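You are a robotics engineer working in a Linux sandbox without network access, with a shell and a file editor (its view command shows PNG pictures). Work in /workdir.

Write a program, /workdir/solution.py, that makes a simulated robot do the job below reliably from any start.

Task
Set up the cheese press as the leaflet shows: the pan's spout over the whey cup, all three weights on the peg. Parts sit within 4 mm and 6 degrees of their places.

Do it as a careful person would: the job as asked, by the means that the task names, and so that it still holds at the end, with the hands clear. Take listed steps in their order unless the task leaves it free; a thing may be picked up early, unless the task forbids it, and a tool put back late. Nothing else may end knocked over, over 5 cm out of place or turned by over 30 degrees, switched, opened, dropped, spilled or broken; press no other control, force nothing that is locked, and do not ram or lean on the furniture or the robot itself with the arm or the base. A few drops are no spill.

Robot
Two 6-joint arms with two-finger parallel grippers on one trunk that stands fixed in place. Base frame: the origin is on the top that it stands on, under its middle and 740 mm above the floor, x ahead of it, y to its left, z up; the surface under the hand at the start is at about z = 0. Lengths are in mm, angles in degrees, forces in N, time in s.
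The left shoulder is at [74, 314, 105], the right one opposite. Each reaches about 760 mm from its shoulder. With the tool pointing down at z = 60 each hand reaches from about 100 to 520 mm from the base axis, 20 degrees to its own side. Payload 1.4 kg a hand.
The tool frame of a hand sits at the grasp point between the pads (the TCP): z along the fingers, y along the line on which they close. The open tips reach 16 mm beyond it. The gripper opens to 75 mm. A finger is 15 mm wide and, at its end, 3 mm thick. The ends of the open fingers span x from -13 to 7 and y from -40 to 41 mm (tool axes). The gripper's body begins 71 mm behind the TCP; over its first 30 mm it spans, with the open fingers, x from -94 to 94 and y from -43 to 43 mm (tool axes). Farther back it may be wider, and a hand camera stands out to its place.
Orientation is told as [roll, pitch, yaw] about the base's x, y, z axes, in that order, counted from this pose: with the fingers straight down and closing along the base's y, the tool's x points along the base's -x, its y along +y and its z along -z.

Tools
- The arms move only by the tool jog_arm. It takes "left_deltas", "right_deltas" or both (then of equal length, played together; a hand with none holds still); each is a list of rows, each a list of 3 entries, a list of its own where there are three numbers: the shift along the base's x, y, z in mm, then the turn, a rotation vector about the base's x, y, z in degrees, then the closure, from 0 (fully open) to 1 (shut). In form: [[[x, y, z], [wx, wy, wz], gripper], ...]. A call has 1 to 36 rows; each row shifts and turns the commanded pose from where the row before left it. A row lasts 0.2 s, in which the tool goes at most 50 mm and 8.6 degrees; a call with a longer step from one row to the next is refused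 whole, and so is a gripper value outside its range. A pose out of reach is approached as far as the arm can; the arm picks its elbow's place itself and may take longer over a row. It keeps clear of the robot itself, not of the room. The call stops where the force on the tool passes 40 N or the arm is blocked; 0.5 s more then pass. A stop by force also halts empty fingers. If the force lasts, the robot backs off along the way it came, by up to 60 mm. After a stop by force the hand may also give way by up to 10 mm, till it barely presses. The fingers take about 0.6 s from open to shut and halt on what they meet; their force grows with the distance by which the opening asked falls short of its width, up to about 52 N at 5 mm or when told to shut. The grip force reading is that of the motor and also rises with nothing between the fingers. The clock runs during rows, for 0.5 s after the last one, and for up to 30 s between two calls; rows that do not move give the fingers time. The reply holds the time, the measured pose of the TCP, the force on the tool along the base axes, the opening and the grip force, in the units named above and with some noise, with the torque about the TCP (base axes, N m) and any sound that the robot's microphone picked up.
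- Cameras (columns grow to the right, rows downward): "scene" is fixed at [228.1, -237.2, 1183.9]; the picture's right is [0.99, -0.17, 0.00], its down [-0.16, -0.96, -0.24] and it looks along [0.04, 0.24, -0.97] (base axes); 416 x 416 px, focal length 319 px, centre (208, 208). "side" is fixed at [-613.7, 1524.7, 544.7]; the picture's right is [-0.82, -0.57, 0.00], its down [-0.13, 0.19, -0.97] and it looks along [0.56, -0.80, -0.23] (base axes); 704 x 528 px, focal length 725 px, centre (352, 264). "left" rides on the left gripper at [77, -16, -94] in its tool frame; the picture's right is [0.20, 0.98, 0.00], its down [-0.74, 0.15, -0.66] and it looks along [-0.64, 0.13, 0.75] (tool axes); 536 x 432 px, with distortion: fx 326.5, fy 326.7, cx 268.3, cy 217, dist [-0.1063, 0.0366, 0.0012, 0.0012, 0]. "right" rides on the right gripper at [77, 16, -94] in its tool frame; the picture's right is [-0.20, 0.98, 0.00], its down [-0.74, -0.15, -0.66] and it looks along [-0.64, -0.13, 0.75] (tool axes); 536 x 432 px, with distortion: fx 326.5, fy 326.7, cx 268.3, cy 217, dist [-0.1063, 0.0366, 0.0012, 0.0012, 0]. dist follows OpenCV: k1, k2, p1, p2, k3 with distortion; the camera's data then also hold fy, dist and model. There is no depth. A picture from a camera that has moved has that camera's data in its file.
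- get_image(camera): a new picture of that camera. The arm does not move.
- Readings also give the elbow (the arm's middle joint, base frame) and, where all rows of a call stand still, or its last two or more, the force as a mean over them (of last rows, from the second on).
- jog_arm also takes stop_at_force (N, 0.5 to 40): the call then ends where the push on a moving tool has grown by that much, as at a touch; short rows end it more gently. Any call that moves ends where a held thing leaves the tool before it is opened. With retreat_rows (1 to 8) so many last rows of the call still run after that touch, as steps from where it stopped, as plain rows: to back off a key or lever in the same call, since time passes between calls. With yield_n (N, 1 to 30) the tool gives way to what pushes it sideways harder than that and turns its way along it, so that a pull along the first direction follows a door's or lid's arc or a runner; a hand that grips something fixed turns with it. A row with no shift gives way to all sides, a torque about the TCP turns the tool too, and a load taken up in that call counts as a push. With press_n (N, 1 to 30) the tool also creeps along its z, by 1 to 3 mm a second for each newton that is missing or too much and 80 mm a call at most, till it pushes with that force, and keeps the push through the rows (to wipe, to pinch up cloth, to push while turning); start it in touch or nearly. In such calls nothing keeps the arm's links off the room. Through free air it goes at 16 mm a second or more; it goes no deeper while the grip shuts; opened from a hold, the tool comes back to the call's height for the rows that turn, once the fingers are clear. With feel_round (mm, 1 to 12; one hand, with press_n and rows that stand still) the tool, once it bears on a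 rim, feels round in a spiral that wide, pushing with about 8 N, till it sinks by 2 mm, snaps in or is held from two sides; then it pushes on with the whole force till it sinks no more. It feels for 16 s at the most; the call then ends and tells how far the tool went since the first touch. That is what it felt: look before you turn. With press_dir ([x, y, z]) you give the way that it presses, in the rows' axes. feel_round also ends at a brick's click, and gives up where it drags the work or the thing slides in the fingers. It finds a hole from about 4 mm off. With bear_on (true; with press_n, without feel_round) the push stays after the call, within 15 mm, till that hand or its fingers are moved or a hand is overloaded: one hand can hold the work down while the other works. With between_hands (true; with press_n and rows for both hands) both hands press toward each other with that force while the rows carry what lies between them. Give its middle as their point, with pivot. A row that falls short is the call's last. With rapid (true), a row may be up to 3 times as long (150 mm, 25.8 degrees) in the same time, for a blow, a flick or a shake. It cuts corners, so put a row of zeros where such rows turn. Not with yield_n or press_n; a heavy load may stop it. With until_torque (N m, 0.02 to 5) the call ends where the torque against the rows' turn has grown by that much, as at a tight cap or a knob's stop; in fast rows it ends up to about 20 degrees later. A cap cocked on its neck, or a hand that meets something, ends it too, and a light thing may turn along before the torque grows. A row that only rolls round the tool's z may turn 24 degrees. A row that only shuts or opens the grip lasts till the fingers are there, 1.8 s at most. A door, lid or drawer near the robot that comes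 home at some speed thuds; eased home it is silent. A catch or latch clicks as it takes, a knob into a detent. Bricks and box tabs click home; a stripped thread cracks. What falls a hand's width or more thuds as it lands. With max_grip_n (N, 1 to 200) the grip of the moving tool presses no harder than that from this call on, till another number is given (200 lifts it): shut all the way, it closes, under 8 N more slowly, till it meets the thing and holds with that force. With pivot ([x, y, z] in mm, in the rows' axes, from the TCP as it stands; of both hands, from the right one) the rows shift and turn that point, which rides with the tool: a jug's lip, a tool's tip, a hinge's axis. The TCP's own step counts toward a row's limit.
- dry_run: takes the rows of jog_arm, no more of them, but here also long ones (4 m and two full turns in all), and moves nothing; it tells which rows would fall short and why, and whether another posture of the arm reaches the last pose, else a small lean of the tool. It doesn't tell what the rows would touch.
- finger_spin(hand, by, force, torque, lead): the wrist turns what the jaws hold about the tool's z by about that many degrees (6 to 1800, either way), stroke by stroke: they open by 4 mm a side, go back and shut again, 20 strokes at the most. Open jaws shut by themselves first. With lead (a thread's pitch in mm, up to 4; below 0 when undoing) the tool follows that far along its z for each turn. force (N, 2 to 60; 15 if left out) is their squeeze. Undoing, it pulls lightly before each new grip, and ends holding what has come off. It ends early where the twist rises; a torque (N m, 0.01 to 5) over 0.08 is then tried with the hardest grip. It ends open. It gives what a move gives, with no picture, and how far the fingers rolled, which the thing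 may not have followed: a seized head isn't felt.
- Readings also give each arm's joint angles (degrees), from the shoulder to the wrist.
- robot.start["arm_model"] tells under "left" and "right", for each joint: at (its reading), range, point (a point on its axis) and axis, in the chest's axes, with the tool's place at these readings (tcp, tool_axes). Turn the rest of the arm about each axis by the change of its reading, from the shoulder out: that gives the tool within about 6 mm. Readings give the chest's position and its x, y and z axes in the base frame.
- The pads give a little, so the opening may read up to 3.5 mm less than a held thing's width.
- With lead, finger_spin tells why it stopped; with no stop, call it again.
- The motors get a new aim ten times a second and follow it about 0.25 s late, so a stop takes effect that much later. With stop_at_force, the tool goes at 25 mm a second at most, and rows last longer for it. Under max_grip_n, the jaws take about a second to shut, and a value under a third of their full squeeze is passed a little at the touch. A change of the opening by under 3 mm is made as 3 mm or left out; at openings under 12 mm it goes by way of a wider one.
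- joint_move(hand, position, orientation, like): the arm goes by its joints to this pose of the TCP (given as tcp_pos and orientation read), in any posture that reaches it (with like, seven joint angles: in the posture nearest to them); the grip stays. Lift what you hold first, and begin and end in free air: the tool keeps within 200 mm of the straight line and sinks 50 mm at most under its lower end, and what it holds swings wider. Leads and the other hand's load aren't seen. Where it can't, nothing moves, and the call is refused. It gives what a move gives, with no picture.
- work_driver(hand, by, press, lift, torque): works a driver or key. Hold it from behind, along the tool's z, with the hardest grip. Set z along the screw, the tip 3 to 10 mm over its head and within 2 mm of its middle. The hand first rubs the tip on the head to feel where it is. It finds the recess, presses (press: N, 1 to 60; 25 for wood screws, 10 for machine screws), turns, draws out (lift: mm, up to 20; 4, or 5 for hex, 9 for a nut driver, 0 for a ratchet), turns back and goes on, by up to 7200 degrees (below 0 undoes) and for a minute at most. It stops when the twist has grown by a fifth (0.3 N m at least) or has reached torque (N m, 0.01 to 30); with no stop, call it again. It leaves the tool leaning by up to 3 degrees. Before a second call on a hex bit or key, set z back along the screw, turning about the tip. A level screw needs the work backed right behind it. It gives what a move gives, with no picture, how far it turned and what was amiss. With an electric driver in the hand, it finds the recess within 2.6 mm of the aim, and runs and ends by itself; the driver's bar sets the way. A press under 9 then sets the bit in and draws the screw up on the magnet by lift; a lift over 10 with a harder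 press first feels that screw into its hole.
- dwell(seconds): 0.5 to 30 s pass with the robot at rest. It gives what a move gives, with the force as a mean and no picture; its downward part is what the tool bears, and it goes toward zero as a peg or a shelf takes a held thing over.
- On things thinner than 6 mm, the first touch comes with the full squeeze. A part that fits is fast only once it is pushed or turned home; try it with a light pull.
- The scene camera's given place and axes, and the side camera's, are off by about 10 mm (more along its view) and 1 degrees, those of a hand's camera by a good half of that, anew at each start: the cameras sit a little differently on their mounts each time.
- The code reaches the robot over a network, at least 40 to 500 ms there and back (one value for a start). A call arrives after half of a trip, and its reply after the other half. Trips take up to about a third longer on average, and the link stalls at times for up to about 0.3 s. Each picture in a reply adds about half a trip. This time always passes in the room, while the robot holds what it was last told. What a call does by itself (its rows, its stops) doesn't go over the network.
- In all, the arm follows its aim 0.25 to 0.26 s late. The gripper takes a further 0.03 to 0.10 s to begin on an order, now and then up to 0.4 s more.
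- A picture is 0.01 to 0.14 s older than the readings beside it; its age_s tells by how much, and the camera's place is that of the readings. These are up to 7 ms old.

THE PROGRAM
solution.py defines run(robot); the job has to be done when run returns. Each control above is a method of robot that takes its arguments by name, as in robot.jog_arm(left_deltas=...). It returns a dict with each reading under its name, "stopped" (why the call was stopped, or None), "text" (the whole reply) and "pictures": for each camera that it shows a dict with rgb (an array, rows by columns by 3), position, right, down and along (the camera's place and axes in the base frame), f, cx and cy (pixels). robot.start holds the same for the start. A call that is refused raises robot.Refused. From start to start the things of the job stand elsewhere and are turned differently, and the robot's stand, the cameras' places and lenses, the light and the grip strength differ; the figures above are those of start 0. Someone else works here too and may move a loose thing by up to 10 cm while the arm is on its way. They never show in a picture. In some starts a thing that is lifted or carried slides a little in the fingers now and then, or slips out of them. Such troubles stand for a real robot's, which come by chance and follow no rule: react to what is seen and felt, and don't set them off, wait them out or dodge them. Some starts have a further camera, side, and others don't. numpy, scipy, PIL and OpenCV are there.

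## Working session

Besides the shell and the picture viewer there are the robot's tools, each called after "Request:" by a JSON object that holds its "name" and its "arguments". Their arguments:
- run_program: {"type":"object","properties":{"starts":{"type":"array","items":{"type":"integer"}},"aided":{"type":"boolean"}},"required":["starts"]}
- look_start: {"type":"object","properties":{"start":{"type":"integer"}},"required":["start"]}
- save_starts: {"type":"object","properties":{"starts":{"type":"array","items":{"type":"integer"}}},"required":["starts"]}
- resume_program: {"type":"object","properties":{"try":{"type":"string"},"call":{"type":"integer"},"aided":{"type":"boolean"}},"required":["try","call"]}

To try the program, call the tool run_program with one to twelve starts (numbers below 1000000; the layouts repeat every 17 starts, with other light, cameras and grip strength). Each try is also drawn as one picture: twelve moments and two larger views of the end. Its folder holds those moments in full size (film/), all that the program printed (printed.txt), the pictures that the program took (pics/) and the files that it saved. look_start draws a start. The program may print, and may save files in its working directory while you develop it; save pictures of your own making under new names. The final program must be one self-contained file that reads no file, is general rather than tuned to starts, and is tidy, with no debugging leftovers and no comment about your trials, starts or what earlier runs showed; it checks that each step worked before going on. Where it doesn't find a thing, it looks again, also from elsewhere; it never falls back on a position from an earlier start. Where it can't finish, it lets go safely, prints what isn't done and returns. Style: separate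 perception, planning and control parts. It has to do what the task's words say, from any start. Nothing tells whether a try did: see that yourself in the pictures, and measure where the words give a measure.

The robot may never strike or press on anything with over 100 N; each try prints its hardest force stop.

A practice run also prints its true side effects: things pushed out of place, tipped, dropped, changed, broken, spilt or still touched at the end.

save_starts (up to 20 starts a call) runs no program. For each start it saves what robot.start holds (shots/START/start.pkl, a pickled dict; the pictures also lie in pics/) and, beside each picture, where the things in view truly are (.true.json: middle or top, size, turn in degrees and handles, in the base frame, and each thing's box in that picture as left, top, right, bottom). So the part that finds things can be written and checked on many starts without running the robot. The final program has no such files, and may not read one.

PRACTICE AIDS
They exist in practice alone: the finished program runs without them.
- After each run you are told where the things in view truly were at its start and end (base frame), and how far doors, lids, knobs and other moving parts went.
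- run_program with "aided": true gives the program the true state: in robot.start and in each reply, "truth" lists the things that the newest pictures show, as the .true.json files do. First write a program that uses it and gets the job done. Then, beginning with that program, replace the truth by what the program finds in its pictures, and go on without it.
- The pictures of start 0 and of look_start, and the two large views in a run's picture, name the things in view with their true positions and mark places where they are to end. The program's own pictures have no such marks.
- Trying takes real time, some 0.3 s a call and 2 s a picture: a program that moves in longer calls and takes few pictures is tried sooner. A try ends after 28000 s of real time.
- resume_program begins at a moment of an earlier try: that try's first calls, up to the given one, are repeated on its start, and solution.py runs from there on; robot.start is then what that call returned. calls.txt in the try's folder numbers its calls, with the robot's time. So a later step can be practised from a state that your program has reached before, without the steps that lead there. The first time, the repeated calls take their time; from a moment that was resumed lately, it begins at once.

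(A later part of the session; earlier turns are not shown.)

Request:
{"name": "run_program", "arguments": {"starts": [102,103,104,105,106,107,108,109,110,111,112,113], "aided": true}}

```text
start 102: the program ran to its end; ended at 823 s after 800 calls; force stops 0; side effects: none; picture: runs/017_start102/film.png
truly, at the start (base frame, mm): cheese press base middle [297.0, 138.0, 27.0], turned -8.0 degrees; guide post middle [504.0, 553.0, 101.0], turned -90.0 degrees; guide post middle [504.0, 498.0, 101.0], turned -90.0 degrees; guide post middle [504.0, 443.0, 101.0], turned -90.0 degrees; guide post middle [504.0, 388.0, 101.0], turned -90.0 degrees; whey cup middle [231.0, -482.0, 28.0], turned -23.0 degrees; drip pan middle [267.0, -210.0, 18.0], turned -114.0 degrees; filled cheese mould middle [429.0, -242.0, 48.0], turned -159.0 degrees; round follower middle [430.0, -395.0, 27.0], turned -90.0 degrees; pusher block middle [322.0, -391.0, 31.0], turned 161.0 degrees; pressing plate middle [329.0, 472.0, 61.0], turned -90.0 degrees; iron weight middle [226.0, 312.0, 18.0], turned 40.0 degrees; iron weight middle [313.0, 291.0, 21.0], turned -180.0 degrees; iron weight middle [469.0, 316.0, 21.0], turned -90.0 degrees; right press board middle [345.0, -365.0, 4.0], turned -90.0 degrees; left press board middle [389.0, 427.0, 17.0], turned -90.0 degrees
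truly, at the end (base frame, mm): cheese press base middle [297.0, 138.0, 27.0], turned -8.0 degrees; guide post middle [198.0, 214.0, 113.0], turned -149.0 degrees; guide post middle [181.0, 91.0, 113.0], turned -179.0 degrees; guide post middle [341.0, 195.0, 113.0], turned -127.0 degrees; guide post middle [325.0, 72.0, 113.0], turned -137.0 degrees; whey cup middle [387.0, 127.0, 26.0], turned 149.0 degrees; drip pan middle [287.0, 140.0, 60.0], turned -6.0 degrees; filled cheese mould middle [261.0, 144.0, 96.0], turned -100.0 degrees; round follower middle [262.0, 145.0, 129.0], turned -4.0 degrees; pusher block middle [263.0, 144.0, 145.0], turned -123.0 degrees; pressing plate middle [261.0, 144.0, 220.0], turned 172.0 degrees; iron weight middle [226.0, 312.0, 18.0], turned 40.0 degrees; iron weight middle [260.0, 143.0, 221.0], turned -164.0 degrees; iron weight middle [260.0, 144.0, 195.0], turned -100.0 degrees; left press board middle [389.0, 427.0, 17.0], turned -90.0 degrees
EXC Trouble('the weight is not in its place: no grasp takes the weight to its place')

start 103: the program ran to its end; ended at 927 s after 745 calls; force stops 0; side effects: none; picture: runs/017_start103/film.png
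truly, at the start (base frame, mm): cheese press base middle [395.0, 76.0, 27.0], turned -97.0 degrees; guide post middle [505.0, 550.0, 101.0], turned -90.0 degrees; guide post middle [505.0, 495.0, 101.0], turned -90.0 degrees; guide post middle [505.0, 440.0, 101.0], turned -90.0 degrees; guide post middle [505.0, 385.0, 101.0], turned -90.0 degrees; whey cup middle [210.0, -462.0, 28.0], turned -7.0 degrees; drip pan middle [248.0, -215.0, 18.0], turned -56.0 degrees; filled cheese mould middle [420.0, -280.0, 48.0], turned -90.0 degrees; round follower middle [430.0, -395.0, 27.0], turned -90.0 degrees; pusher block middle [440.0, -530.0, 28.0], turned -143.0 degrees; pressing plate middle [303.0, 447.0, 61.0], turned 3.0 degrees; iron weight middle [290.0, 313.0, 21.0], turned -90.0 degrees; iron weight middle [380.0, 313.0, 21.0], turned -90.0 degrees; iron weight middle [470.0, 313.0, 21.0], turned -90.0 degrees; right press board middle [345.0, -365.0, 4.0], turned -90.0 degrees; left press board middle [390.0, 425.0, 17.0], turned -90.0 degrees
truly, at the end (base frame, mm): cheese press base middle [395.0, 76.0, 27.0], turned -97.0 degrees; guide post middle [346.0, 191.0, 113.0], turned -143.0 degrees; guide post middle [329.0, 48.0, 113.0], turned -162.0 degrees; guide post middle [469.0, 176.0, 113.0], turned -127.0 degrees; guide post middle [452.0, 33.0, 113.0], turned -132.0 degrees; whey cup middle [383.0, -14.0, 26.0], turned 136.0 degrees; drip pan middle [396.0, 85.0, 60.0], turned -98.0 degrees; filled cheese mould middle [399.0, 111.0, 96.0], turned -42.0 degrees; round follower middle [400.0, 112.0, 129.0], turned -44.0 degrees; pusher block middle [399.0, 111.0, 145.0], turned -55.0 degrees; pressing plate middle [399.0, 112.0, 220.0], turned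 -97.0 degrees; iron weight middle [400.0, 112.0, 247.0], turned -151.0 degrees; iron weight middle [400.0, 111.0, 221.0], turned -142.0 degrees; iron weight middle [400.0, 112.0, 195.0], turned -137.0 degrees; right press board middle [345.0, -365.0, 4.0], turned -90.0 degrees; left press board middle [390.0, 425.0, 17.0], turned -90.0 degrees

start 104: the program ran to its end; ended at 638 s after 436 calls; force stops 0; side effects: curd post3 is still touched; picture: runs/017_start104/film.png
truly, at the start (base frame, mm): cheese press base middle [333.0, 94.0, 27.0], turned 176.0 degrees; guide post middle [503.0, 552.0, 101.0], turned -89.0 degrees; guide post middle [504.0, 497.0, 101.0], turned -89.0 degrees; guide post middle [505.0, 442.0, 101.0], turned -89.0 degrees; guide post middle [506.0, 387.0, 101.0], turned -89.0 degrees; whey cup middle [295.0, -484.0, 28.0], turned -174.0 degrees; drip pan middle [238.0, -339.0, 18.0], turned 61.0 degrees; filled cheese mould middle [402.0, -284.0, 48.0], turned -86.0 degrees; round follower middle [419.0, -398.0, 27.0], turned -86.0 degrees; pusher block middle [180.0, -511.0, 28.0], turned -109.0 degrees; pressing plate middle [357.0, 476.0, 61.0], turned -86.0 degrees; iron weight middle [250.0, 316.0, 21.0], turned -59.0 degrees; iron weight middle [388.0, 294.0, 21.0], turned -21.0 degrees; iron weight middle [472.0, 314.0, 21.0], turned -89.0 degrees; right press board middle [333.0, -374.0, 4.0], turned -86.0 degrees; left press board middle [390.0, 425.0, 17.0], turned -89.0 degrees
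truly, at the end (base frame, mm): cheese press base middle [333.0, 94.0, 27.0], turned 176.0 degrees; guide post middle [503.0, 552.0, 101.0], turned -89.0 degrees; guide post middle [504.0, 497.0, 101.0], turned -89.0 degrees; guide post middle [505.0, 442.0, 101.0], turned -89.0 degrees; guide post middle [503.0, 385.0, 125.0], turned -89.0 degrees; whey cup middle [242.0, 100.0, 26.0], turned -136.0 degrees; drip pan middle [342.0, 95.0, 60.0], turned 175.0 degrees; filled cheese mould middle [369.0, 93.0, 96.0], turned -36.0 degrees; round follower middle [368.0, 94.0, 129.0], turned -26.0 degrees; pusher block middle [368.0, 94.0, 145.0], turned 32.0 degrees; pressing plate middle [357.0, 476.0, 61.0], turned -86.0 degrees; iron weight middle [250.0, 316.0, 21.0], turned -59.0 degrees; iron weight middle [388.0, 294.0, 21.0], turned -21.0 degrees; iron weight middle [472.0, 314.0, 21.0], turned -89.0 degrees; left press board middle [390.0, 425.0, 17.0], turned -89.0 degrees; cheese press leaflet middle [606.0, -61.0, 133.0], turned -89.0 degrees
EXC Refused('row 1 steps farther than a row can; nothing moved')

start 105: the program ran to its end; ended at 436 s after 313 calls; force stops 0; side effects: none; picture: runs/017_start105/film.png
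truly, at the start (base frame, mm): cheese press base middle [330.0, 217.0, 27.0], turned -171.0 degrees; guide post middle [482.0, 638.0, 101.0], turned -90.0 degrees; guide post middle [481.0, 583.0, 101.0], turned -90.0 degrees; guide post middle [481.0, 528.0, 101.0], turned -90.0 degrees; guide post middle [481.0, 473.0, 101.0], turned -90.0 degrees; whey cup middle [182.0, -383.0, 25.0], turned -25.0 degrees; drip pan middle [207.0, -218.0, 18.0], turned -106.0 degrees; filled cheese mould middle [432.0, -182.0, 48.0], turned -174.0 degrees; round follower middle [430.0, -295.0, 27.0], turned -90.0 degrees; pusher block middle [408.0, -389.0, 31.0], turned -171.0 degrees; pressing plate middle [327.0, 574.0, 61.0], turned 5.0 degrees; iron weight middle [265.0, 402.0, 21.0], turned -90.0 degrees; iron weight middle [355.0, 402.0, 21.0], turned -90.0 degrees; iron weight middle [445.0, 401.0, 21.0], turned -90.0 degrees; right press board middle [345.0, -265.0, 4.0], turned -90.0 degrees; left press board middle [366.0, 514.0, 17.0], turned -90.0 degrees
truly, at the end (base frame, mm): cheese press base middle [330.0, 217.0, 27.0], turned -171.0 degrees; guide post middle [482.0, 638.0, 101.0], turned -90.0 degrees; guide post middle [481.0, 583.0, 101.0], turned -90.0 degrees; guide post middle [481.0, 528.0, 101.0], turned -90.0 degrees; guide post middle [481.0, 473.0, 101.0], turned -90.0 degrees; whey cup middle [241.0, 201.0, 26.0], turned -114.0 degrees; drip pan middle [340.0, 217.0, 60.0], turned -169.0 degrees; filled cheese mould middle [366.0, 222.0, 96.0], turned -149.0 degrees; round follower middle [366.0, 224.0, 130.0], turned -30.0 degrees; pusher block middle [408.0, -389.0, 31.0], turned -171.0 degrees; pressing plate middle [327.0, 574.0, 61.0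], turned 5.0 degrees; iron weight middle [265.0, 402.0, 21.0], turned -90.0 degrees; iron weight middle [355.0, 402.0, 21.0], turned -90.0 degrees; iron weight middle [445.0, 401.0, 21.0], turned -90.0 degrees; cheese press leaflet middle [614.0, 70.0, 133.0], turned -91.0 degrees; left press board middle [366.0, 514.0, 17.0], turned -90.0 degrees
EXC Refused('row 15 steps farther than a row can; nothing moved')

start 106: the program ran to its end; ended at 588 s after 558 calls; force stops 0; side effects: curd post2 is still touched; picture: runs/017_start106/film.png
truly, at the start (base frame, mm): cheese press base middle [363.0, 83.0, 27.0], turned -95.0 degrees; guide post middle [482.0, 548.0, 101.0], turned -87.0 degrees; guide post middle [485.0, 493.0, 101.0], turned -87.0 degrees; guide post middle [488.0, 438.0, 101.0], turned -87.0 degrees; guide post middle [490.0, 383.0, 101.0], turned -87.0 degrees; whey cup middle [255.0, -470.0, 28.0], turned -90.0 degrees; drip pan middle [237.0, -329.0, 18.0], turned 84.0 degrees; filled cheese mould middle [420.0, -280.0, 48.0], turned -90.0 degrees; round follower middle [430.0, -395.0, 27.0], turned -90.0 degrees; pusher block middle [377.0, -512.0, 31.0], turned 82.0 degrees; pressing plate middle [344.0, 465.0, 61.0], turned 12.0 degrees; iron weight middle [279.0, 301.0, 21.0], turned -87.0 degrees; iron weight middle [359.0, 320.0, 21.0], turned 87.0 degrees; iron weight middle [459.0, 309.0, 21.0], turned -87.0 degrees; right press board middle [345.0, -365.0, 4.0], turned -90.0 degrees; left press board middle [373.0, 417.0, 17.0], turned -87.0 degrees
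truly, at the end (base frame, mm): cheese press base middle [363.0, 83.0, 27.0], turned -96.0 degrees; guide post middle [482.0, 548.0, 101.0], turned -87.0 degrees; guide post middle [485.0, 493.0, 101.0], turned -87.0 degrees; guide post middle [438.0, 188.0, 113.0], turned -116.0 degrees; guide post middle [421.0, 42.0, 113.0], turned -126.0 degrees; whey cup middle [354.0, -7.0, 26.0], turned 43.0 degrees; drip pan middle [364.0, 94.0, 60.0], turned -96.0 degrees; filled cheese mould middle [367.0, 119.0, 96.0], turned -41.0 degrees; round follower middle [366.0, 120.0, 129.0], turned -17.0 degrees; pusher block middle [365.0, 120.0, 145.0], turned 170.0 degrees; pressing plate middle [344.0, 465.0, 61.0], turned 12.0 degrees; iron weight middle [279.0, 301.0, 21.0], turned -87.0 degrees; iron weight middle [359.0, 320.0, 21.0], turned 87.0 degrees; iron weight middle [459.0, 309.0, 21.0], turned -87.0 degrees; cheese press leaflet middle [584.0, 15.0, 133.0], turned -92.0 degrees; left press board middle [373.0, 417.0, 17.0], turned -87.0 degrees
EXC Refused('row 1 steps farther than a row can; nothing moved')

start 107: the program ran to its end; ended at 765 s after 708 calls; force stops 0; side effects: none; picture: runs/017_start107/film.png
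truly, at the start (base frame, mm): cheese press base middle [350.0, 171.0, 27.0], turned 159.0 degrees; guide post middle [511.0, 607.0, 101.0], turned -92.0 degrees; guide post middle [509.0, 552.0, 101.0], turned -92.0 degrees; guide post middle [508.0, 497.0, 101.0], turned -92.0 degrees; guide post middle [506.0, 442.0, 101.0], turned -92.0 degrees; whey cup middle [317.0, -440.0, 28.0], turned -160.0 degrees; drip pan middle [231.0, -260.0, 18.0], turned 131.0 degrees; filled cheese mould middle [409.0, -183.0, 48.0], turned -147.0 degrees; round follower middle [430.0, -345.0, 27.0], turned -90.0 degrees; pusher block middle [465.0, -451.0, 31.0], turned -91.0 degrees; pressing plate middle [334.0, 532.0, 61.0], turned -92.0 degrees; iron weight middle [232.0, 371.0, 20.0], turned -60.0 degrees; iron weight middle [368.0, 357.0, 21.0], turned -1.0 degrees; iron weight middle [447.0, 355.0, 21.0], turned -12.0 degrees; right press board middle [345.0, -315.0, 4.0], turned -90.0 degrees; left press board middle [392.0, 485.0, 17.0], turned -92.0 degrees
truly, at the end (base frame, mm): cheese press base middle [350.0, 171.0, 27.0], turned 159.0 degrees; guide post middle [340.0, 241.0, 113.0], turned -132.0 degrees; guide post middle [295.0, 125.0, 113.0], turned -165.0 degrees; guide post middle [474.0, 189.0, 113.0], turned -151.0 degrees; guide post middle [430.0, 74.0, 113.0], turned -132.0 degrees; whey cup middle [266.0, 203.0, 26.0], turned -4.0 degrees; drip pan middle [359.0, 168.0, 60.0], turned 158.0 degrees; filled cheese mould middle [385.0, 157.0, 96.0], turned -109.0 degrees; round follower middle [385.0, 157.0, 129.0], turned -27.0 degrees; pusher block middle [385.0, 157.0, 145.0], turned -27.0 degrees; pressing plate middle [386.0, 156.0, 220.0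], turned 161.0 degrees; iron weight middle [232.0, 371.0, 20.0], turned -60.0 degrees; iron weight middle [385.0, 157.0, 221.0], turned -43.0 degrees; iron weight middle [385.0, 158.0, 195.0], turned -50.0 degrees; cheese press leaflet middle [622.0, 47.0, 133.0], turned -89.0 degrees; left press board middle [392.0, 485.0, 17.0], turned -92.0 degrees
truly, parts that move: pastry box inner wall turns from 90 (shut) to 0 (open) degrees: 0 at the start, 0 to 0 on the way, 0 at the end
EXC Trouble('the weight is not in its place: no grasp takes the weight to its place')

start 108: the program ran to its end; ended at 467 s after 311 calls; force stops 0; side effects: none; picture: runs/017_start108/film.png
truly, at the start (base frame, mm): cheese press base middle [246.0, 127.0, 27.0], turned -172.0 degrees; guide post middle [500.0, 552.0, 101.0], turned -89.0 degrees; guide post middle [501.0, 497.0, 101.0], turned -89.0 degrees; guide post middle [502.0, 442.0, 101.0], turned -89.0 degrees; guide post middle [502.0, 387.0, 101.0], turned -89.0 degrees; whey cup middle [325.0, -268.0, 28.0], turned -14.0 degrees; drip pan middle [186.0, -210.0, 17.0], turned 97.0 degrees; filled cheese mould middle [294.0, -400.0, 48.0], turned -95.0 degrees; round follower middle [428.0, -405.0, 27.0], turned -90.0 degrees; pusher block middle [431.0, -488.0, 31.0], turned 83.0 degrees; pressing plate middle [307.0, 466.0, 61.0], turned 95.0 degrees; iron weight middle [257.0, 295.0, 21.0], turned -63.0 degrees; iron weight middle [356.0, 303.0, 21.0], turned -1.0 degrees; iron weight middle [441.0, 295.0, 21.0], turned -66.0 degrees; right press board middle [343.0, -375.0, 4.0], turned -90.0 degrees; left press board middle [387.0, 426.0, 17.0], turned -89.0 degrees
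truly, at the end (base frame, mm): cheese press base middle [246.0, 127.0, 27.0], turned -172.0 degrees; guide post middle [500.0, 552.0, 101.0], turned -89.0 degrees; guide post middle [501.0, 497.0, 101.0], turned -89.0 degrees; guide post middle [502.0, 442.0, 101.0], turned -89.0 degrees; guide post middle [502.0, 387.0, 101.0], turned -89.0 degrees; whey cup middle [155.0, 115.0, 26.0], turned -6.0 degrees; drip pan middle [308.0, 139.0, 60.0], turned 14.0 degrees; filled cheese mould middle [284.0, 133.0, 96.0], turned -11.0 degrees; round follower middle [282.0, 133.0, 130.0], turned -34.0 degrees; pusher block middle [431.0, -488.0, 31.0], turned 83.0 degrees; pressing plate middle [307.0, 466.0, 61.0], turned 95.0 degrees; iron weight middle [257.0, 295.0, 21.0], turned -63.0 degrees; iron weight middle [356.0, 303.0, 21.0], turned -1.0 degrees; iron weight middle [441.0, 295.0, 21.0], turned -66.0 degrees; left press board middle [387.0, 426.0, 17.0], turned -89.0 degrees; cheese press leaflet middle [616.0, 16.0, 133.0], turned -93.0 degrees
EXC Refused('row 10 steps farther than a row can; nothing moved')

start 109: the program ran to its end; ended at 934 s after 781 calls; force stops 0; side effects: none; picture: runs/017_start109/film.png
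truly, at the start (base frame, mm): cheese press base middle [223.0, 100.0, 27.0], turned -174.0 degrees; guide post middle [505.0, 500.0, 101.0], turned -90.0 degrees; guide post middle [505.0, 445.0, 101.0], turned -90.0 degrees; guide post middle [505.0, 390.0, 101.0], turned -90.0 degrees; guide post middle [505.0, 335.0, 101.0], turned -90.0 degrees; whey cup middle [193.0, -533.0, 28.0], turned 43.0 degrees; drip pan middle [236.0, -262.0, 18.0], turned -158.0 degrees; filled cheese mould middle [400.0, -319.0, 48.0], turned -87.0 degrees; round follower middle [417.0, -433.0, 27.0], turned -87.0 degrees; pusher block middle [328.0, -521.0, 31.0], turned -15.0 degrees; pressing plate middle [242.0, 441.0, 61.0], turned -92.0 degrees; iron weight middle [397.0, 342.0, 21.0], turned -116.0 degrees; iron weight middle [380.0, 263.0, 21.0], turned -90.0 degrees; iron weight middle [470.0, 263.0, 21.0], turned -90.0 degrees; right press board middle [330.0, -408.0, 4.0], turned -87.0 degrees; left press board middle [390.0, 375.0, 17.0], turned -90.0 degrees
truly, at the end (base frame, mm): cheese press base middle [223.0, 100.0, 27.0], turned -174.0 degrees; guide post middle [181.0, 158.0, 113.0], turned -159.0 degrees; guide post middle [324.0, 175.0, 113.0], turned -134.0 degrees; guide post middle [195.0, 35.0, 113.0], turned -164.0 degrees; guide post middle [338.0, 51.0, 113.0], turned -139.0 degrees; whey cup middle [132.0, 90.0, 26.0], turned 110.0 degrees; drip pan middle [232.0, 103.0, 60.0], turned -174.0 degrees; filled cheese mould middle [258.0, 106.0, 96.0], turned -18.0 degrees; round follower middle [260.0, 107.0, 129.0], turned -6.0 degrees; pusher block middle [260.0, 107.0, 145.0], turned 96.0 degrees; pressing plate middle [259.0, 105.0, 220.0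], turned -173.0 degrees; iron weight middle [260.0, 105.0, 221.0], turned 161.0 degrees; iron weight middle [259.0, 104.0, 247.0], turned -113.0 degrees; iron weight middle [260.0, 105.0, 195.0], turned 147.0 degrees; right press board middle [330.0, -408.0, 4.0], turned -87.0 degrees; left press board middle [390.0, 375.0, 17.0], turned -90.0 degrees

start 110: the program ran to its end; ended at 947 s after 832 calls; force stops 0; side effects: none; picture: runs/017_start110/film.png
truly, at the start (base frame, mm): cheese press base middle [374.0, 163.0, 27.0], turned 108.0 degrees; guide post middle [505.0, 650.0, 101.0], turned -90.0 degrees; guide post middle [505.0, 595.0, 101.0], turned -90.0 degrees; guide post middle [505.0, 540.0, 101.0], turned -90.0 degrees; guide post middle [505.0, 485.0, 101.0], turned -90.0 degrees; whey cup middle [292.0, -352.0, 28.0], turned 116.0 degrees; drip pan middle [230.0, -212.0, 18.0], turned 154.0 degrees; filled cheese mould middle [411.0, -178.0, 48.0], turned -89.0 degrees; round follower middle [427.0, -314.0, 27.0], turned -43.0 degrees; pusher block middle [370.0, -424.0, 28.0], turned -178.0 degrees; pressing plate middle [330.0, 570.0, 61.0], turned -90.0 degrees; iron weight middle [241.0, 423.0, 21.0], turned 165.0 degrees; iron weight middle [380.0, 413.0, 21.0], turned -90.0 degrees; iron weight middle [470.0, 413.0, 21.0], turned -90.0 degrees; right press board middle [338.0, -264.0, 4.0], turned -89.0 degrees; left press board middle [390.0, 525.0, 17.0], turned -90.0 degrees
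truly, at the end (base frame, mm): cheese press base middle [374.0, 163.0, 27.0], turned 108.0 degrees; guide post middle [305.0, 177.0, 113.0], turned -155.0 degrees; guide post middle [422.0, 216.0, 113.0], turned -141.0 degrees; guide post middle [350.0, 41.0, 113.0], turned -170.0 degrees; guide post middle [467.0, 80.0, 113.0], turned -131.0 degrees; whey cup middle [344.0, 249.0, 26.0], turned 14.0 degrees; drip pan middle [377.0, 155.0, 60.0], turned 109.0 degrees; filled cheese mould middle [387.0, 130.0, 96.0], turned -50.0 degrees; round follower middle [388.0, 129.0, 129.0], turned 10.0 degrees; pusher block middle [387.0, 129.0, 145.0], turned -77.0 degrees; pressing plate middle [385.0, 129.0, 220.0], turned 109.0 degrees; iron weight middle [386.0, 130.0, 247.0], turned 63.0 degrees; iron weight middle [385.0, 130.0, 221.0], turned -142.0 degrees; iron weight middle [385.0, 130.0, 195.0], turned -137.0 degrees; right press board middle [338.0, -264.0, 4.0], turned -89.0 degrees; left press board middle [390.0, 525.0, 17.0], turned -90.0 degrees

start 111: the program ran to its end; ended at 323 s after 274 calls; force stops 0; side effects: none; picture: runs/017_start111/film.png
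truly, at the start (base frame, mm): cheese press base middle [334.0, 157.0, 27.0], turned -88.0 degrees; guide post middle [500.0, 642.0, 101.0], turned -89.0 degrees; guide post middle [500.0, 587.0, 101.0], turned -89.0 degrees; guide post middle [501.0, 532.0, 101.0], turned -89.0 degrees; guide post middle [502.0, 477.0, 101.0], turned -89.0 degrees; whey cup middle [292.0, -378.0, 28.0], turned -30.0 degrees; drip pan middle [202.0, -231.0, 18.0], turned 97.0 degrees; filled cheese mould middle [420.0, -180.0, 48.0], turned -90.0 degrees; round follower middle [385.0, -291.0, 27.0], turned -85.0 degrees; pusher block middle [455.0, -399.0, 31.0], turned 72.0 degrees; pressing plate middle [296.0, 565.0, 61.0], turned -8.0 degrees; iron weight middle [278.0, 400.0, 21.0], turned -5.0 degrees; iron weight middle [379.0, 403.0, 21.0], turned -89.0 degrees; iron weight middle [469.0, 405.0, 21.0], turned -89.0 degrees; right press board middle [345.0, -265.0, 4.0], turned -90.0 degrees; left press board middle [387.0, 515.0, 17.0], turned -89.0 degrees
truly, at the end (base frame, mm): cheese press base middle [334.0, 157.0, 27.0], turned -88.0 degrees; guide post middle [500.0, 642.0, 101.0], turned -89.0 degrees; guide post middle [500.0, 587.0, 101.0], turned -89.0 degrees; guide post middle [501.0, 532.0, 101.0], turned -89.0 degrees; guide post middle [502.0, 477.0, 101.0], turned -89.0 degrees; whey cup middle [338.0, 66.0, 26.0], turned 85.0 degrees; drip pan middle [333.0, 166.0, 60.0], turned -87.0 degrees; filled cheese mould middle [332.0, 195.0, 96.0], turned -39.0 degrees; round follower middle [333.0, 196.0, 130.0], turned -22.0 degrees; pusher block middle [455.0, -399.0, 31.0], turned 72.0 degrees; pressing plate middle [296.0, 565.0, 61.0], turned -8.0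 degrees; iron weight middle [278.0, 400.0, 21.0], turned -5.0 degrees; iron weight middle [379.0, 403.0, 21.0], turned -89.0 degrees; iron weight middle [469.0, 405.0, 21.0], turned -89.0 degrees; left press board middle [387.0, 515.0, 17.0], turned -89.0 degrees; cheese press leaflet middle [612.0, 50.0, 133.0], turned -90.0 degrees
EXC Refused('row 15 steps farther than a row can; nothing moved')

start 112: the program ran to its end; ended at 145 s after 70 calls; force stops 0; side effects: none; picture: runs/017_start112/film.png
truly, at the start (base frame, mm): cheese press base middle [398.0, 53.0, 27.0], turned -93.0 degrees; guide post middle [500.0, 542.0, 101.0], turned -90.0 degrees; guide post middle [500.0, 487.0, 101.0], turned -90.0 degrees; guide post middle [500.0, 432.0, 101.0], turned -90.0 degrees; guide post middle [499.0, 377.0, 101.0], turned -90.0 degrees; whey cup middle [198.0, -492.0, 28.0], turned -162.0 degrees; drip pan middle [229.0, -202.0, 18.0], turned 128.0 degrees; filled cheese mould middle [408.0, -260.0, 48.0], turned 160.0 degrees; round follower middle [405.0, -381.0, 27.0], turned -89.0 degrees; pusher block middle [343.0, -513.0, 28.0], turned -180.0 degrees; pressing plate middle [312.0, 440.0, 61.0], turned -8.0 degrees; iron weight middle [245.0, 290.0, 21.0], turned 156.0 degrees; iron weight middle [374.0, 305.0, 21.0], turned -90.0 degrees; iron weight middle [464.0, 305.0, 21.0], turned -90.0 degrees; right press board middle [320.0, -352.0, 4.0], turned -89.0 degrees; left press board middle [384.0, 417.0, 17.0], turned -90.0 degrees
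truly, at the end (base frame, mm): cheese press base middle [398.0, 53.0, 27.0], turned -93.0 degrees; guide post middle [500.0, 542.0, 101.0], turned -90.0 degrees; guide post middle [500.0, 487.0, 101.0], turned -90.0 degrees; guide post middle [500.0, 432.0, 101.0], turned -90.0 degrees; guide post middle [499.0, 377.0, 101.0], turned -90.0 degrees; whey cup middle [198.0, -492.0, 28.0], turned -162.0 degrees; drip pan middle [229.0, -202.0, 18.0], turned 128.0 degrees; filled cheese mould middle [408.0, -260.0, 48.0], turned 160.0 degrees; round follower middle [405.0, -381.0, 27.0], turned -89.0 degrees; pusher block middle [343.0, -513.0, 28.0], turned -180.0 degrees; pressing plate middle [312.0, 440.0, 61.0], turned -8.0 degrees; iron weight middle [245.0, 290.0, 21.0], turned 156.0 degrees; iron weight middle [374.0, 305.0, 21.0], turned -90.0 degrees; iron weight middle [464.0, 305.0, 21.0], turned -90.0 degrees; left press board middle [384.0, 417.0, 17.0], turned -90.0 degrees; right press board middle [320.0, -352.0, 4.0], turned -89.0 degrees
EXC NotFound('the drip pan was not found')

start 113: the program ran to its end; ended at 514 s after 399 calls; force stops 0; side effects: curd post3 is still touched; picture: runs/017_start113/film.png
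truly, at the start (base frame, mm): cheese press base middle [348.0, 93.0, 27.0], turned 164.0 degrees; guide post middle [501.0, 564.0, 101.0], turned -88.0 degrees; guide post middle [502.0, 510.0, 101.0], turned -88.0 degrees; guide post middle [504.0, 455.0, 101.0], turned -88.0 degrees; guide post middle [505.0, 400.0, 101.0], turned -88.0 degrees; whey cup middle [237.0, -519.0, 28.0], turned 153.0 degrees; drip pan middle [245.0, -227.0, 18.0], turned 51.0 degrees; filled cheese mould middle [413.0, -283.0, 48.0], turned -88.0 degrees; round follower middle [289.0, -414.0, 27.0], turned 110.0 degrees; pusher block middle [394.0, -508.0, 31.0], turned 129.0 degrees; pressing plate middle [328.0, 479.0, 61.0], turned -88.0 degrees; iron weight middle [281.0, 329.0, 21.0], turned -122.0 degrees; iron weight middle [371.0, 320.0, 21.0], turned -165.0 degrees; iron weight middle [462.0, 317.0, 21.0], turned 90.0 degrees; right press board middle [341.0, -371.0, 4.0], turned -88.0 degrees; left press board middle [389.0, 436.0, 17.0], turned -88.0 degrees
truly, at the end (base frame, mm): cheese press base middle [348.0, 93.0, 27.0], turned 164.0 degrees; guide post middle [501.0, 564.0, 101.0], turned -88.0 degrees; guide post middle [502.0, 510.0, 101.0], turned -88.0 degrees; guide post middle [504.0, 455.0, 101.0], turned -88.0 degrees; guide post middle [434.0, -2.0, 142.0], turned -142.0 degrees; whey cup middle [260.0, 118.0, 26.0], turned -161.0 degrees; drip pan middle [360.0, 95.0, 60.0], turned 150.0 degrees; filled cheese mould middle [382.0, 83.0, 96.0], turned -42.0 degrees; round follower middle [384.0, 85.0, 129.0], turned -161.0 degrees; pusher block middle [384.0, 84.0, 145.0], turned -152.0 degrees; pressing plate middle [328.0, 479.0, 61.0], turned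 -88.0 degrees; iron weight middle [281.0, 329.0, 21.0], turned -122.0 degrees; iron weight middle [371.0, 320.0, 21.0], turned -165.0 degrees; iron weight middle [462.0, 317.0, 21.0], turned 90.0 degrees; cheese press leaflet middle [619.0, -3.0, 133.0], turned -87.0 degrees; right press board middle [341.0, -371.0, 4.0], turned -88.0 degrees
EXC Refused('row 1 steps farther than a row can; nothing moved')
```

```bash
cd /workdir/runs && for s in 102 103 104 105 106 107 108 109 110 111 112 113; do echo "== $s"; grep -E '^(TROUBLE|end|recover|search|set_aside|.* ! )' 017_start$s/out.txt | cut -c1-210 | head -14; done
```

```text
== 102
TROUBLE in pick: Trouble('the fingers shut to 0 mm on the drip pan') @['pick', 'grip']
recover  #129 t180
TROUBLE in pick: Trouble('no grasp takes the weight to its place') @['pick', 'plan_move']
recover  #800 t822
TROUBLE in pick: Trouble('no grasp takes the weight to its place') @['pick', 'plan_move']
recover  #800 t822
TROUBLE in pick: Trouble('no grasp takes the weight to its place') @['pick', 'plan_move']
recover  #800 t822
TROUBLE in pick: Trouble('no grasp takes the weight to its place') @['pick', 'plan_move']
recover  #800 t822
TROUBLE in pick: Trouble('no grasp takes the weight to its place') @['pick', 'plan_move']
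recover  #800 t822
TROUBLE in pick: Trouble('no grasp takes the weight to its place') @['pick', 'plan_move']
recover  #800 t822
== 103
TROUBLE in pick: Missing('the follower was not in sight') @['pick', 'expect']
recover  #184 t257
search fol #184 t257
end #745 t927 real1608 cpu132
== 104
TROUBLE in pick: Trouble('the fingers shut to 0 mm on the drip pan') @['pick', 'grip']
recover  #86 t166
TROUBLE in place: Trouble('the guide post lies badly in the hand') @['place', 'plan_placing']
recover  #339 t517
TROUBLE in place: Trouble('the guide post lies badly in the hand') @['place', 'plan_placing']
recover  #340 t520
set_aside pos #341 t522
end #435 t637 real1029 cpu84
== 105
search pan #31 t74
end #312 t435 real723 cpu63
== 106
end #557 t588 real1031 cpu97
== 107
TROUBLE in pick: Trouble('no grasp takes the weight to its place') @['pick', 'plan_move']
recover  #708 t764
TROUBLE in pick: Trouble('no grasp takes the weight to its place') @['pick', 'plan_move']
recover  #708 t764
TROUBLE in pick: Trouble('no grasp takes the weight to its place') @['pick', 'plan_move']
recover  #708 t764
TROUBLE in pick: Trouble('no grasp takes the weight to its place') @['pick', 'plan_move']
recover  #708 t764
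TROUBLE in pick: Trouble('no grasp takes the weight to its place') @['pick', 'plan_move']
recover  #708 t764
TROUBLE in pick: Trouble('no grasp takes the weight to its place') @['pick', 'plan_move']
recover  #708 t764
TROUBLE in pick: Trouble('no grasp takes the weight to its place') @['pick', 'plan_move']
recover  #708 t764
== 108
TROUBLE in pick: Missing('the follower was not in sight') @['pick', 'expect']
recover  #239 t364
search fol #239 t364
end #310 t466 real805 cpu66
== 109
search pla #30 t68
search pan #50 t109
end #781 t934 real1645 cpu163
== 110
end #832 t947 real1555 cpu141
== 111
search pan #29 t64
end #273 t323 real595 cpu60
== 112
search pan #29 t64
TROUBLE in search: NotFound('the drip pan was not found') @['search']
end #70 t145 real278 cpu43
== 113
TROUBLE in pick: Trouble('the fingers shut to 0 mm on the drip pan') @['pick', 'grip']
recover  #83 t142
end #398 t514 real941 cpu72
```

```bash
cd /workdir/runs && for s in 104 105 108 111; do echo "== $s"; grep -B8 -A30 Traceback 017_start$s/out.txt | grep -vE '^\s+(\^|r = o|try|o\(|return|o = )' | grep -v 'in <lambda>\|in _$' | cut -c1-170 | head -24; done
```

```text
== 104
  #422 t621 mv l v4 n2 d6 to[494 398 190] off[-0.6  0.2 -0.3] 0.1deg F[4 1 3] 
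  #424 t624 mv l v4 n2 d6 to[494 398 183] off[-1.4 -1.2  4.7] 0.4deg F[2 1 2] 
  #426 t626 mv l v4 n2 d6 to[494 398 182] off[-2.   0.5  4.4] 0.3deg F[ 2  0 10] 
  #428 t628 mv l v4 n2 d6 to[494 398 181] off[-1.3 -1.1  6.7] 0.5deg F[3 1 8] 
  #430 t631 mv l v4 n2 d6 to[494 398 181] off[-1.6  0.8  5. ] 0.5deg F[-1  0  7] 
  #432 t634 mv l v4 n8 d6 to[494 398 180] off[-2.3  0.5  6.4] 0.6deg F[ 4  1 10] 
  #434 t637 mv l v4 n8 d6 to[494 398 181] off[-2.1  0.8  5.4] 0.5deg F[ 3  0 11] 
  #435 t637 mv l v4 n2 d0 to[492 399 186] off[-0.  0. -0.] 0.0deg F[ 3  0 11] 
Traceback (most recent call last):
  File "solution.py", line 2052, in run
    _run(r)
    ~~~~^^^
  File "solution.py", line 1902, in run
    job.assemble()
    ~~~~~~~~~~~~^^
  File "solution.py", line 1891, in assemble
    self.fit(thing, seat)
    ~~~~~~~~^^^^^^^^^^^^^
  File "solution.py", line 1859, in fit
    self.set_aside(thing)
    ~~~~~~~~~~~~~~^^^^^^^
== 105
  #308 t429 mv r v12 n5 d45 to[344 199 172] off[-0.2  1.8  1.3] 0.3deg F[3 5 2] 
  #309 see r: bas72/60d0[-4,6,0|0/0] mou63/272d1[-4,6,-0|0/0] fol61/112d1[-4,5,-0|1/0] wei57/89d1[-6,4,2|1/0]
  #310 see l: bas72/52d0[-4,6,0|0/0] mou68/126d0[-4,6,0|0/0] fol57/65d0[-4,5,-0|1/0]
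  fit misfit [0.6 0.3 1. ]
fit blo #310 t429
pick blo #310 t429
  #311 open r (75,) -> w74.9 f0.0
  #312 t435 mv r v40 n2 d590 to[ 391 -383   99] off[-46.1 583.2  73.9] 67.7deg F[1 0 0] 
Traceback (most recent call last):
  File "solution.py", line 2052, in run
    _run(r)
    ~~~~^^^
  File "solution.py", line 1902, in run
    job.assemble()
    ~~~~~~~~~~~~^^
  File "solution.py", line 1891, in assemble
    self.fit(thing, seat)
    ~~~~~~~~^^^^^^^^^^^^^
  File "solution.py", line 1857, in fit
    move, setbacks = self.pick(thing, seat), 0
                     ~~~~~~~~~^^^^^^^^^^^^^
== 108
  #306 t462 mv r v12 n5 d45 to[271 110 177] off[-0.9 -0.  -4.2] 0.5deg F[1 3 0] 
  #307 see r: bas82/89d1[1,2,-0|0/0] pan90/64d1[-51,-8,-0|0/0] mou60/263d0[1,1,-0|1/0] fol71/134d2[2,3,-0|0/0] wei66/116d1[2,1,1|1/0]
  #308 see l: bas75/254d1[1,1,-0|0/0] pla94/63d0[4,1,1|0/0] pan66/104d1[-51,-9,-0|0/0] mou79/164d0[1,1,-0|1/0] fol67/85d1[1,2,-0|0/0] wei42/78d0[2,1,1|1/0] wei65/114d0[1,
  fit misfit [1.7 0.5 0.5]
fit blo #308 t462
pick blo #308 t462
  #309 open r (75,) -> w74.7 f0.1
  #310 t466 mv r v40 n2 d600 to[ 395 -473   92] off[-124.7  581.3   79.3] 82.2deg F[2 1 0] 
Traceback (most recent call last):
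  File "solution.py", line 2052, in run
    _run(r)
    ~~~~^^^
  File "solution.py", line 1902, in run
    job.assemble()
    ~~~~~~~~~~~~^^
  File "solution.py", line 1891, in assemble
    self.fit(thing, seat)
    ~~~~~~~~^^^^^^^^^^^^^
  File "solution.py", line 1857, in fit
    move, setbacks = self.pick(thing, seat), 0
                     ~~~~~~~~~^^^^^^^^^^^^^
== 111
  #269 t320 mv r v12 n5 d45 to[315 167 169] off[ 0.9  0.1 -3.7] 0.5deg F[2 5 0] 
  #270 see r: bas74/69d1[-1,2,0|0/0] pan64/79d0[-0,3,-0|0/0] mou71/279d0[-1,1,1|0/0] fol63/88d1[-1,1,0|1/0] wei76/123d0[-0,-0,2|0/0]
  #271 see l: bas60/350d0[-1,2,0|0/0] pan68/160d0[-0,3,-0|0/0] mou74/194d1[-1,2,1|0/0] fol43/30d1[-0,1,0|1/0]
  fit misfit [2.3 0.6 0.9]
fit blo #271 t320
pick blo #271 t320
  #272 open r (75,) -> w74.8 f0.0
  #273 t323 mv r v40 n2 d570 to[ 403 -390   79] off[-86.4 556.9  85.2] 72.3deg F[2 5 1] 
Traceback (most recent call last):
  File "solution.py", line 2052, in run
    _run(r)
    ~~~~^^^
  File "solution.py", line 1902, in run
    job.assemble()
    ~~~~~~~~~~~~^^
  File "solution.py", line 1891, in assemble
    self.fit(thing, seat)
    ~~~~~~~~^^^^^^^^^^^^^
  File "solution.py", line 1857, in fit
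    move, setbacks = self.pick(thing, seat), 0
                     ~~~~~~~~~^^^^^^^^^^^^^
```

```bash
cd /workdir/runs && grep -n '^fit' 017_start113/out.txt | tail -2; awk '/^fit pos/{f=1} f' 017_start113/out.txt | grep -v '^  File\|^    ' | cut -c1-200 | head -70
```

```text
247:fit blo #271 t364
302:fit pos #343 t446
fit pos #343 t446
pick pos #343 t446
  #344 open l (44,) -> w43.6 f0.2
  #346 t454 mv l v40 n1 d263 to[458 383 203] off[-2.1  2.4 -1.8] 0.1deg F[-4 -1 -2] 
  #347 see l: pos74/91d7[-10,0,-0|1/0] pos80/85d1[-11,1,0|1/0] pos75/91d2[-12,-1,1|2/0] pos75/84d1[-13,-1,1|3/0]
  #349 t457 mv l v12 n3 d27 to[474 394 188] off[-0.7  0.5 -3.8] 1.2deg F[2 1 2] 
  #351 t459 mv l v12 n1 d4 to[474 394 188] off[-0.9  0.9 -2.8] 0.8deg F[3 1 1] 
  #352 see l: pos65/102d2[-10,1,-0|1/0] pos85/77d1[-11,0,0|2/0] pos69/107d1[-13,-2,1|3/0] pos72/96d1[-14,-2,2|3/0]
  #354 t462 mv l v12 n4 d31 to[495 400 163] off[1.3 1.2 1.3] 0.4deg F[-4 -1 -2] 
  #356 t464 mv l v12 n1 d2 to[495 400 163] off[-2.4 -0.1 -3.2] 0.5deg F[4 1 0] 
  #358 t465 mv l v12 n1 d4 to[495 400 163] off[1.4 0.2 0.7] 0.2deg F[-4 -1 -2] 
  #359 shut l (60,) -> w14.8 f50.8
  #361 t469 mv l v12 n4 d38 to[496 400 202] off[-0.3  1.  -0.7] 0.2deg F[-4 -2 -3] 
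  #362 see l: pos73/64d3[-8,2,2|0/0] pos69/79d4[-12,0,0|2/0] pos75/87d1[-13,-2,1|3/0]
  move left goal [429.5   6.5  19.9] value 2.10 lean 40 grasp [  0.   0. 155.] held [ -0.5   0.7 157.3]
place pos #362 t469
rest right #362 t469
  #364 t475 mv r v40 n2 d449 to[ 257 -372  215] off[-1.8  1.   2.3] 0.5deg F[2 0 3] 
  #366 t482 mv l v26 n3 d400 to[429   7 225] off[ 2.   0.3 -0.5] 0.3deg F[ 4 -3  4] 
watch right #366 t482
  #368 t485 mv r v40 n1 d266 to[ 350 -138  130] off[ 0.   0.2 -1.3] 0.2deg F[ 0 -1  1] 
  #369 open r (75,) -> w74.9 f0.1
  #370 see l: pos70/63d1[-3,2,3|0/1]
  #371 see r: bas53/172d4[-6,3,0|0/0] pan72/83d1[-9,-4,-0|0/0] mou53/94d1[-6,3,-1|1/0] pos61/100d5[-4,4,0|1/1]
  #373 t490 mv l v12 n1 d4 to[431   6 219] off[1.2 0.4 0. ] 0.2deg F[ 4 -3  2] 
  #374 see l: pos76/64d4[-4,4,-2|1/0]
  #375 see r: bas51/192d1[-6,2,0|0/0] pan80/83d1[-9,-4,-0|0/0] mou55/95d1[-6,3,-1|1/0] pos67/95d4[-3,6,-2|1/0]
  #377 t493 mv l v12 n1 d2 to[431   7 221] off[-0.   0.4 -0.4] 0.2deg F[-1  0 -2] 
  #378 see l: pos74/65d4[-2,5,-2|1/0]
  #379 see r: bas52/190d1[-6,2,0|0/0] pan80/84d1[-9,-4,-0|0/0] mou53/95d1[-6,3,-0|1/0] pos64/97d4[-2,7,-2|0/0]
  #381 t497 mv l v12 n1 d7 to[431   7 214] off[-0.3 -0.4 -2.4] 0.6deg F[ 5 -4  3] 
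  #383 t498 mv l v12 n1 d2 to[431   7 214] off[-0.   0.3 -2. ] 0.1deg F[ 1 -2  1] 
lower pos #383 t498
  #385 t500 mv l v4 n2 d6 to[431   7 206] off[-0.8 -0.7  2.3] 0.3deg F[ 3 -2  2] 
  #387 t502 mv l v4 n2 d6 to[431   7 202] off[ 0.8 -0.2  6. ] 0.8deg F[ 4 -3  3] 
  #389 t504 mv l v4 n2 d6 to[431   7 202] off[ 0.3 -1.3  4.4] 0.8deg F[ 1 -2  8] 
  #391 t506 mv l v4 n2 d6 to[431   7 200] off[ 1.5 -1.   6.4] 1.1deg F[ 0 -1  4] 
  #393 t508 mv l v4 n2 d6 to[431   7 201] off[ 0.6 -1.3  5. ] 0.9deg F[-2  2  4] 
  #395 t511 mv l v4 n8 d6 to[431   7 200] off[ 0.5 -0.3  6.1] 1.0deg F[ 4 -5 10] 
  #397 t514 mv l v4 n8 d6 to[431   7 200] off[ 0.2 -0.8  5.1] 0.7deg F[ 1 -1 10] 
  #398 t514 mv l v4 n2 d0 to[431   6 205] off[ 0. -0.  0.] 0.0deg F[ 1 -1 10] 
Traceback (most recent call last):
Refused: row 1 steps farther than a row can; nothing moved

end #398 t514 real941 cpu72
```

```bash
cd /workdir && cat dev/ov.py && python3 dev/ov.py 017_start113 378 379 w=800 c=2
```

```text
"""ov.py run n n n ... -> tmp/a.png sheet of overlays"""
import sys,glob,cv2,numpy as np
d=glob.glob(f'/workdir/runs/*{sys.argv[1]}*')[-1] if not sys.argv[1].startswith('/') else sys.argv[1]
ns=[a for a in sys.argv[2:] if '=' not in a];o=dict(a.split('=') for a in sys.argv[2:] if '=' in a)
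ims=[cv2.imread(f'{d}/ov/{int(n):03d}.jpg') if 'raw' not in o else cv2.imread(f'{d}/raw/{int(n):03d}.png') for n in ns]
w=int(o.get('w',804 if len(ims)<=2 else 600 if len(ims)<=4 else 480));cols=int(o.get('c',2 if len(ims)<=4 else 3))
ims=[cv2.resize(i,(w,int(w*i.shape[0]/i.shape[1])),interpolation=cv2.INTER_AREA) for i in ims];cols=min(cols,len(ims))
H=max(i.shape[0] for i in ims);M=np.zeros((H*((len(ims)+cols-1)//cols),w*cols,3),np.uint8)
for k,i in enumerate(ims):M[k//cols*H:k//cols*H+i.shape[0],k%cols*w:k%cols*w+w]=i
cv2.imwrite('/workdir/tmp/a.png',M)
```

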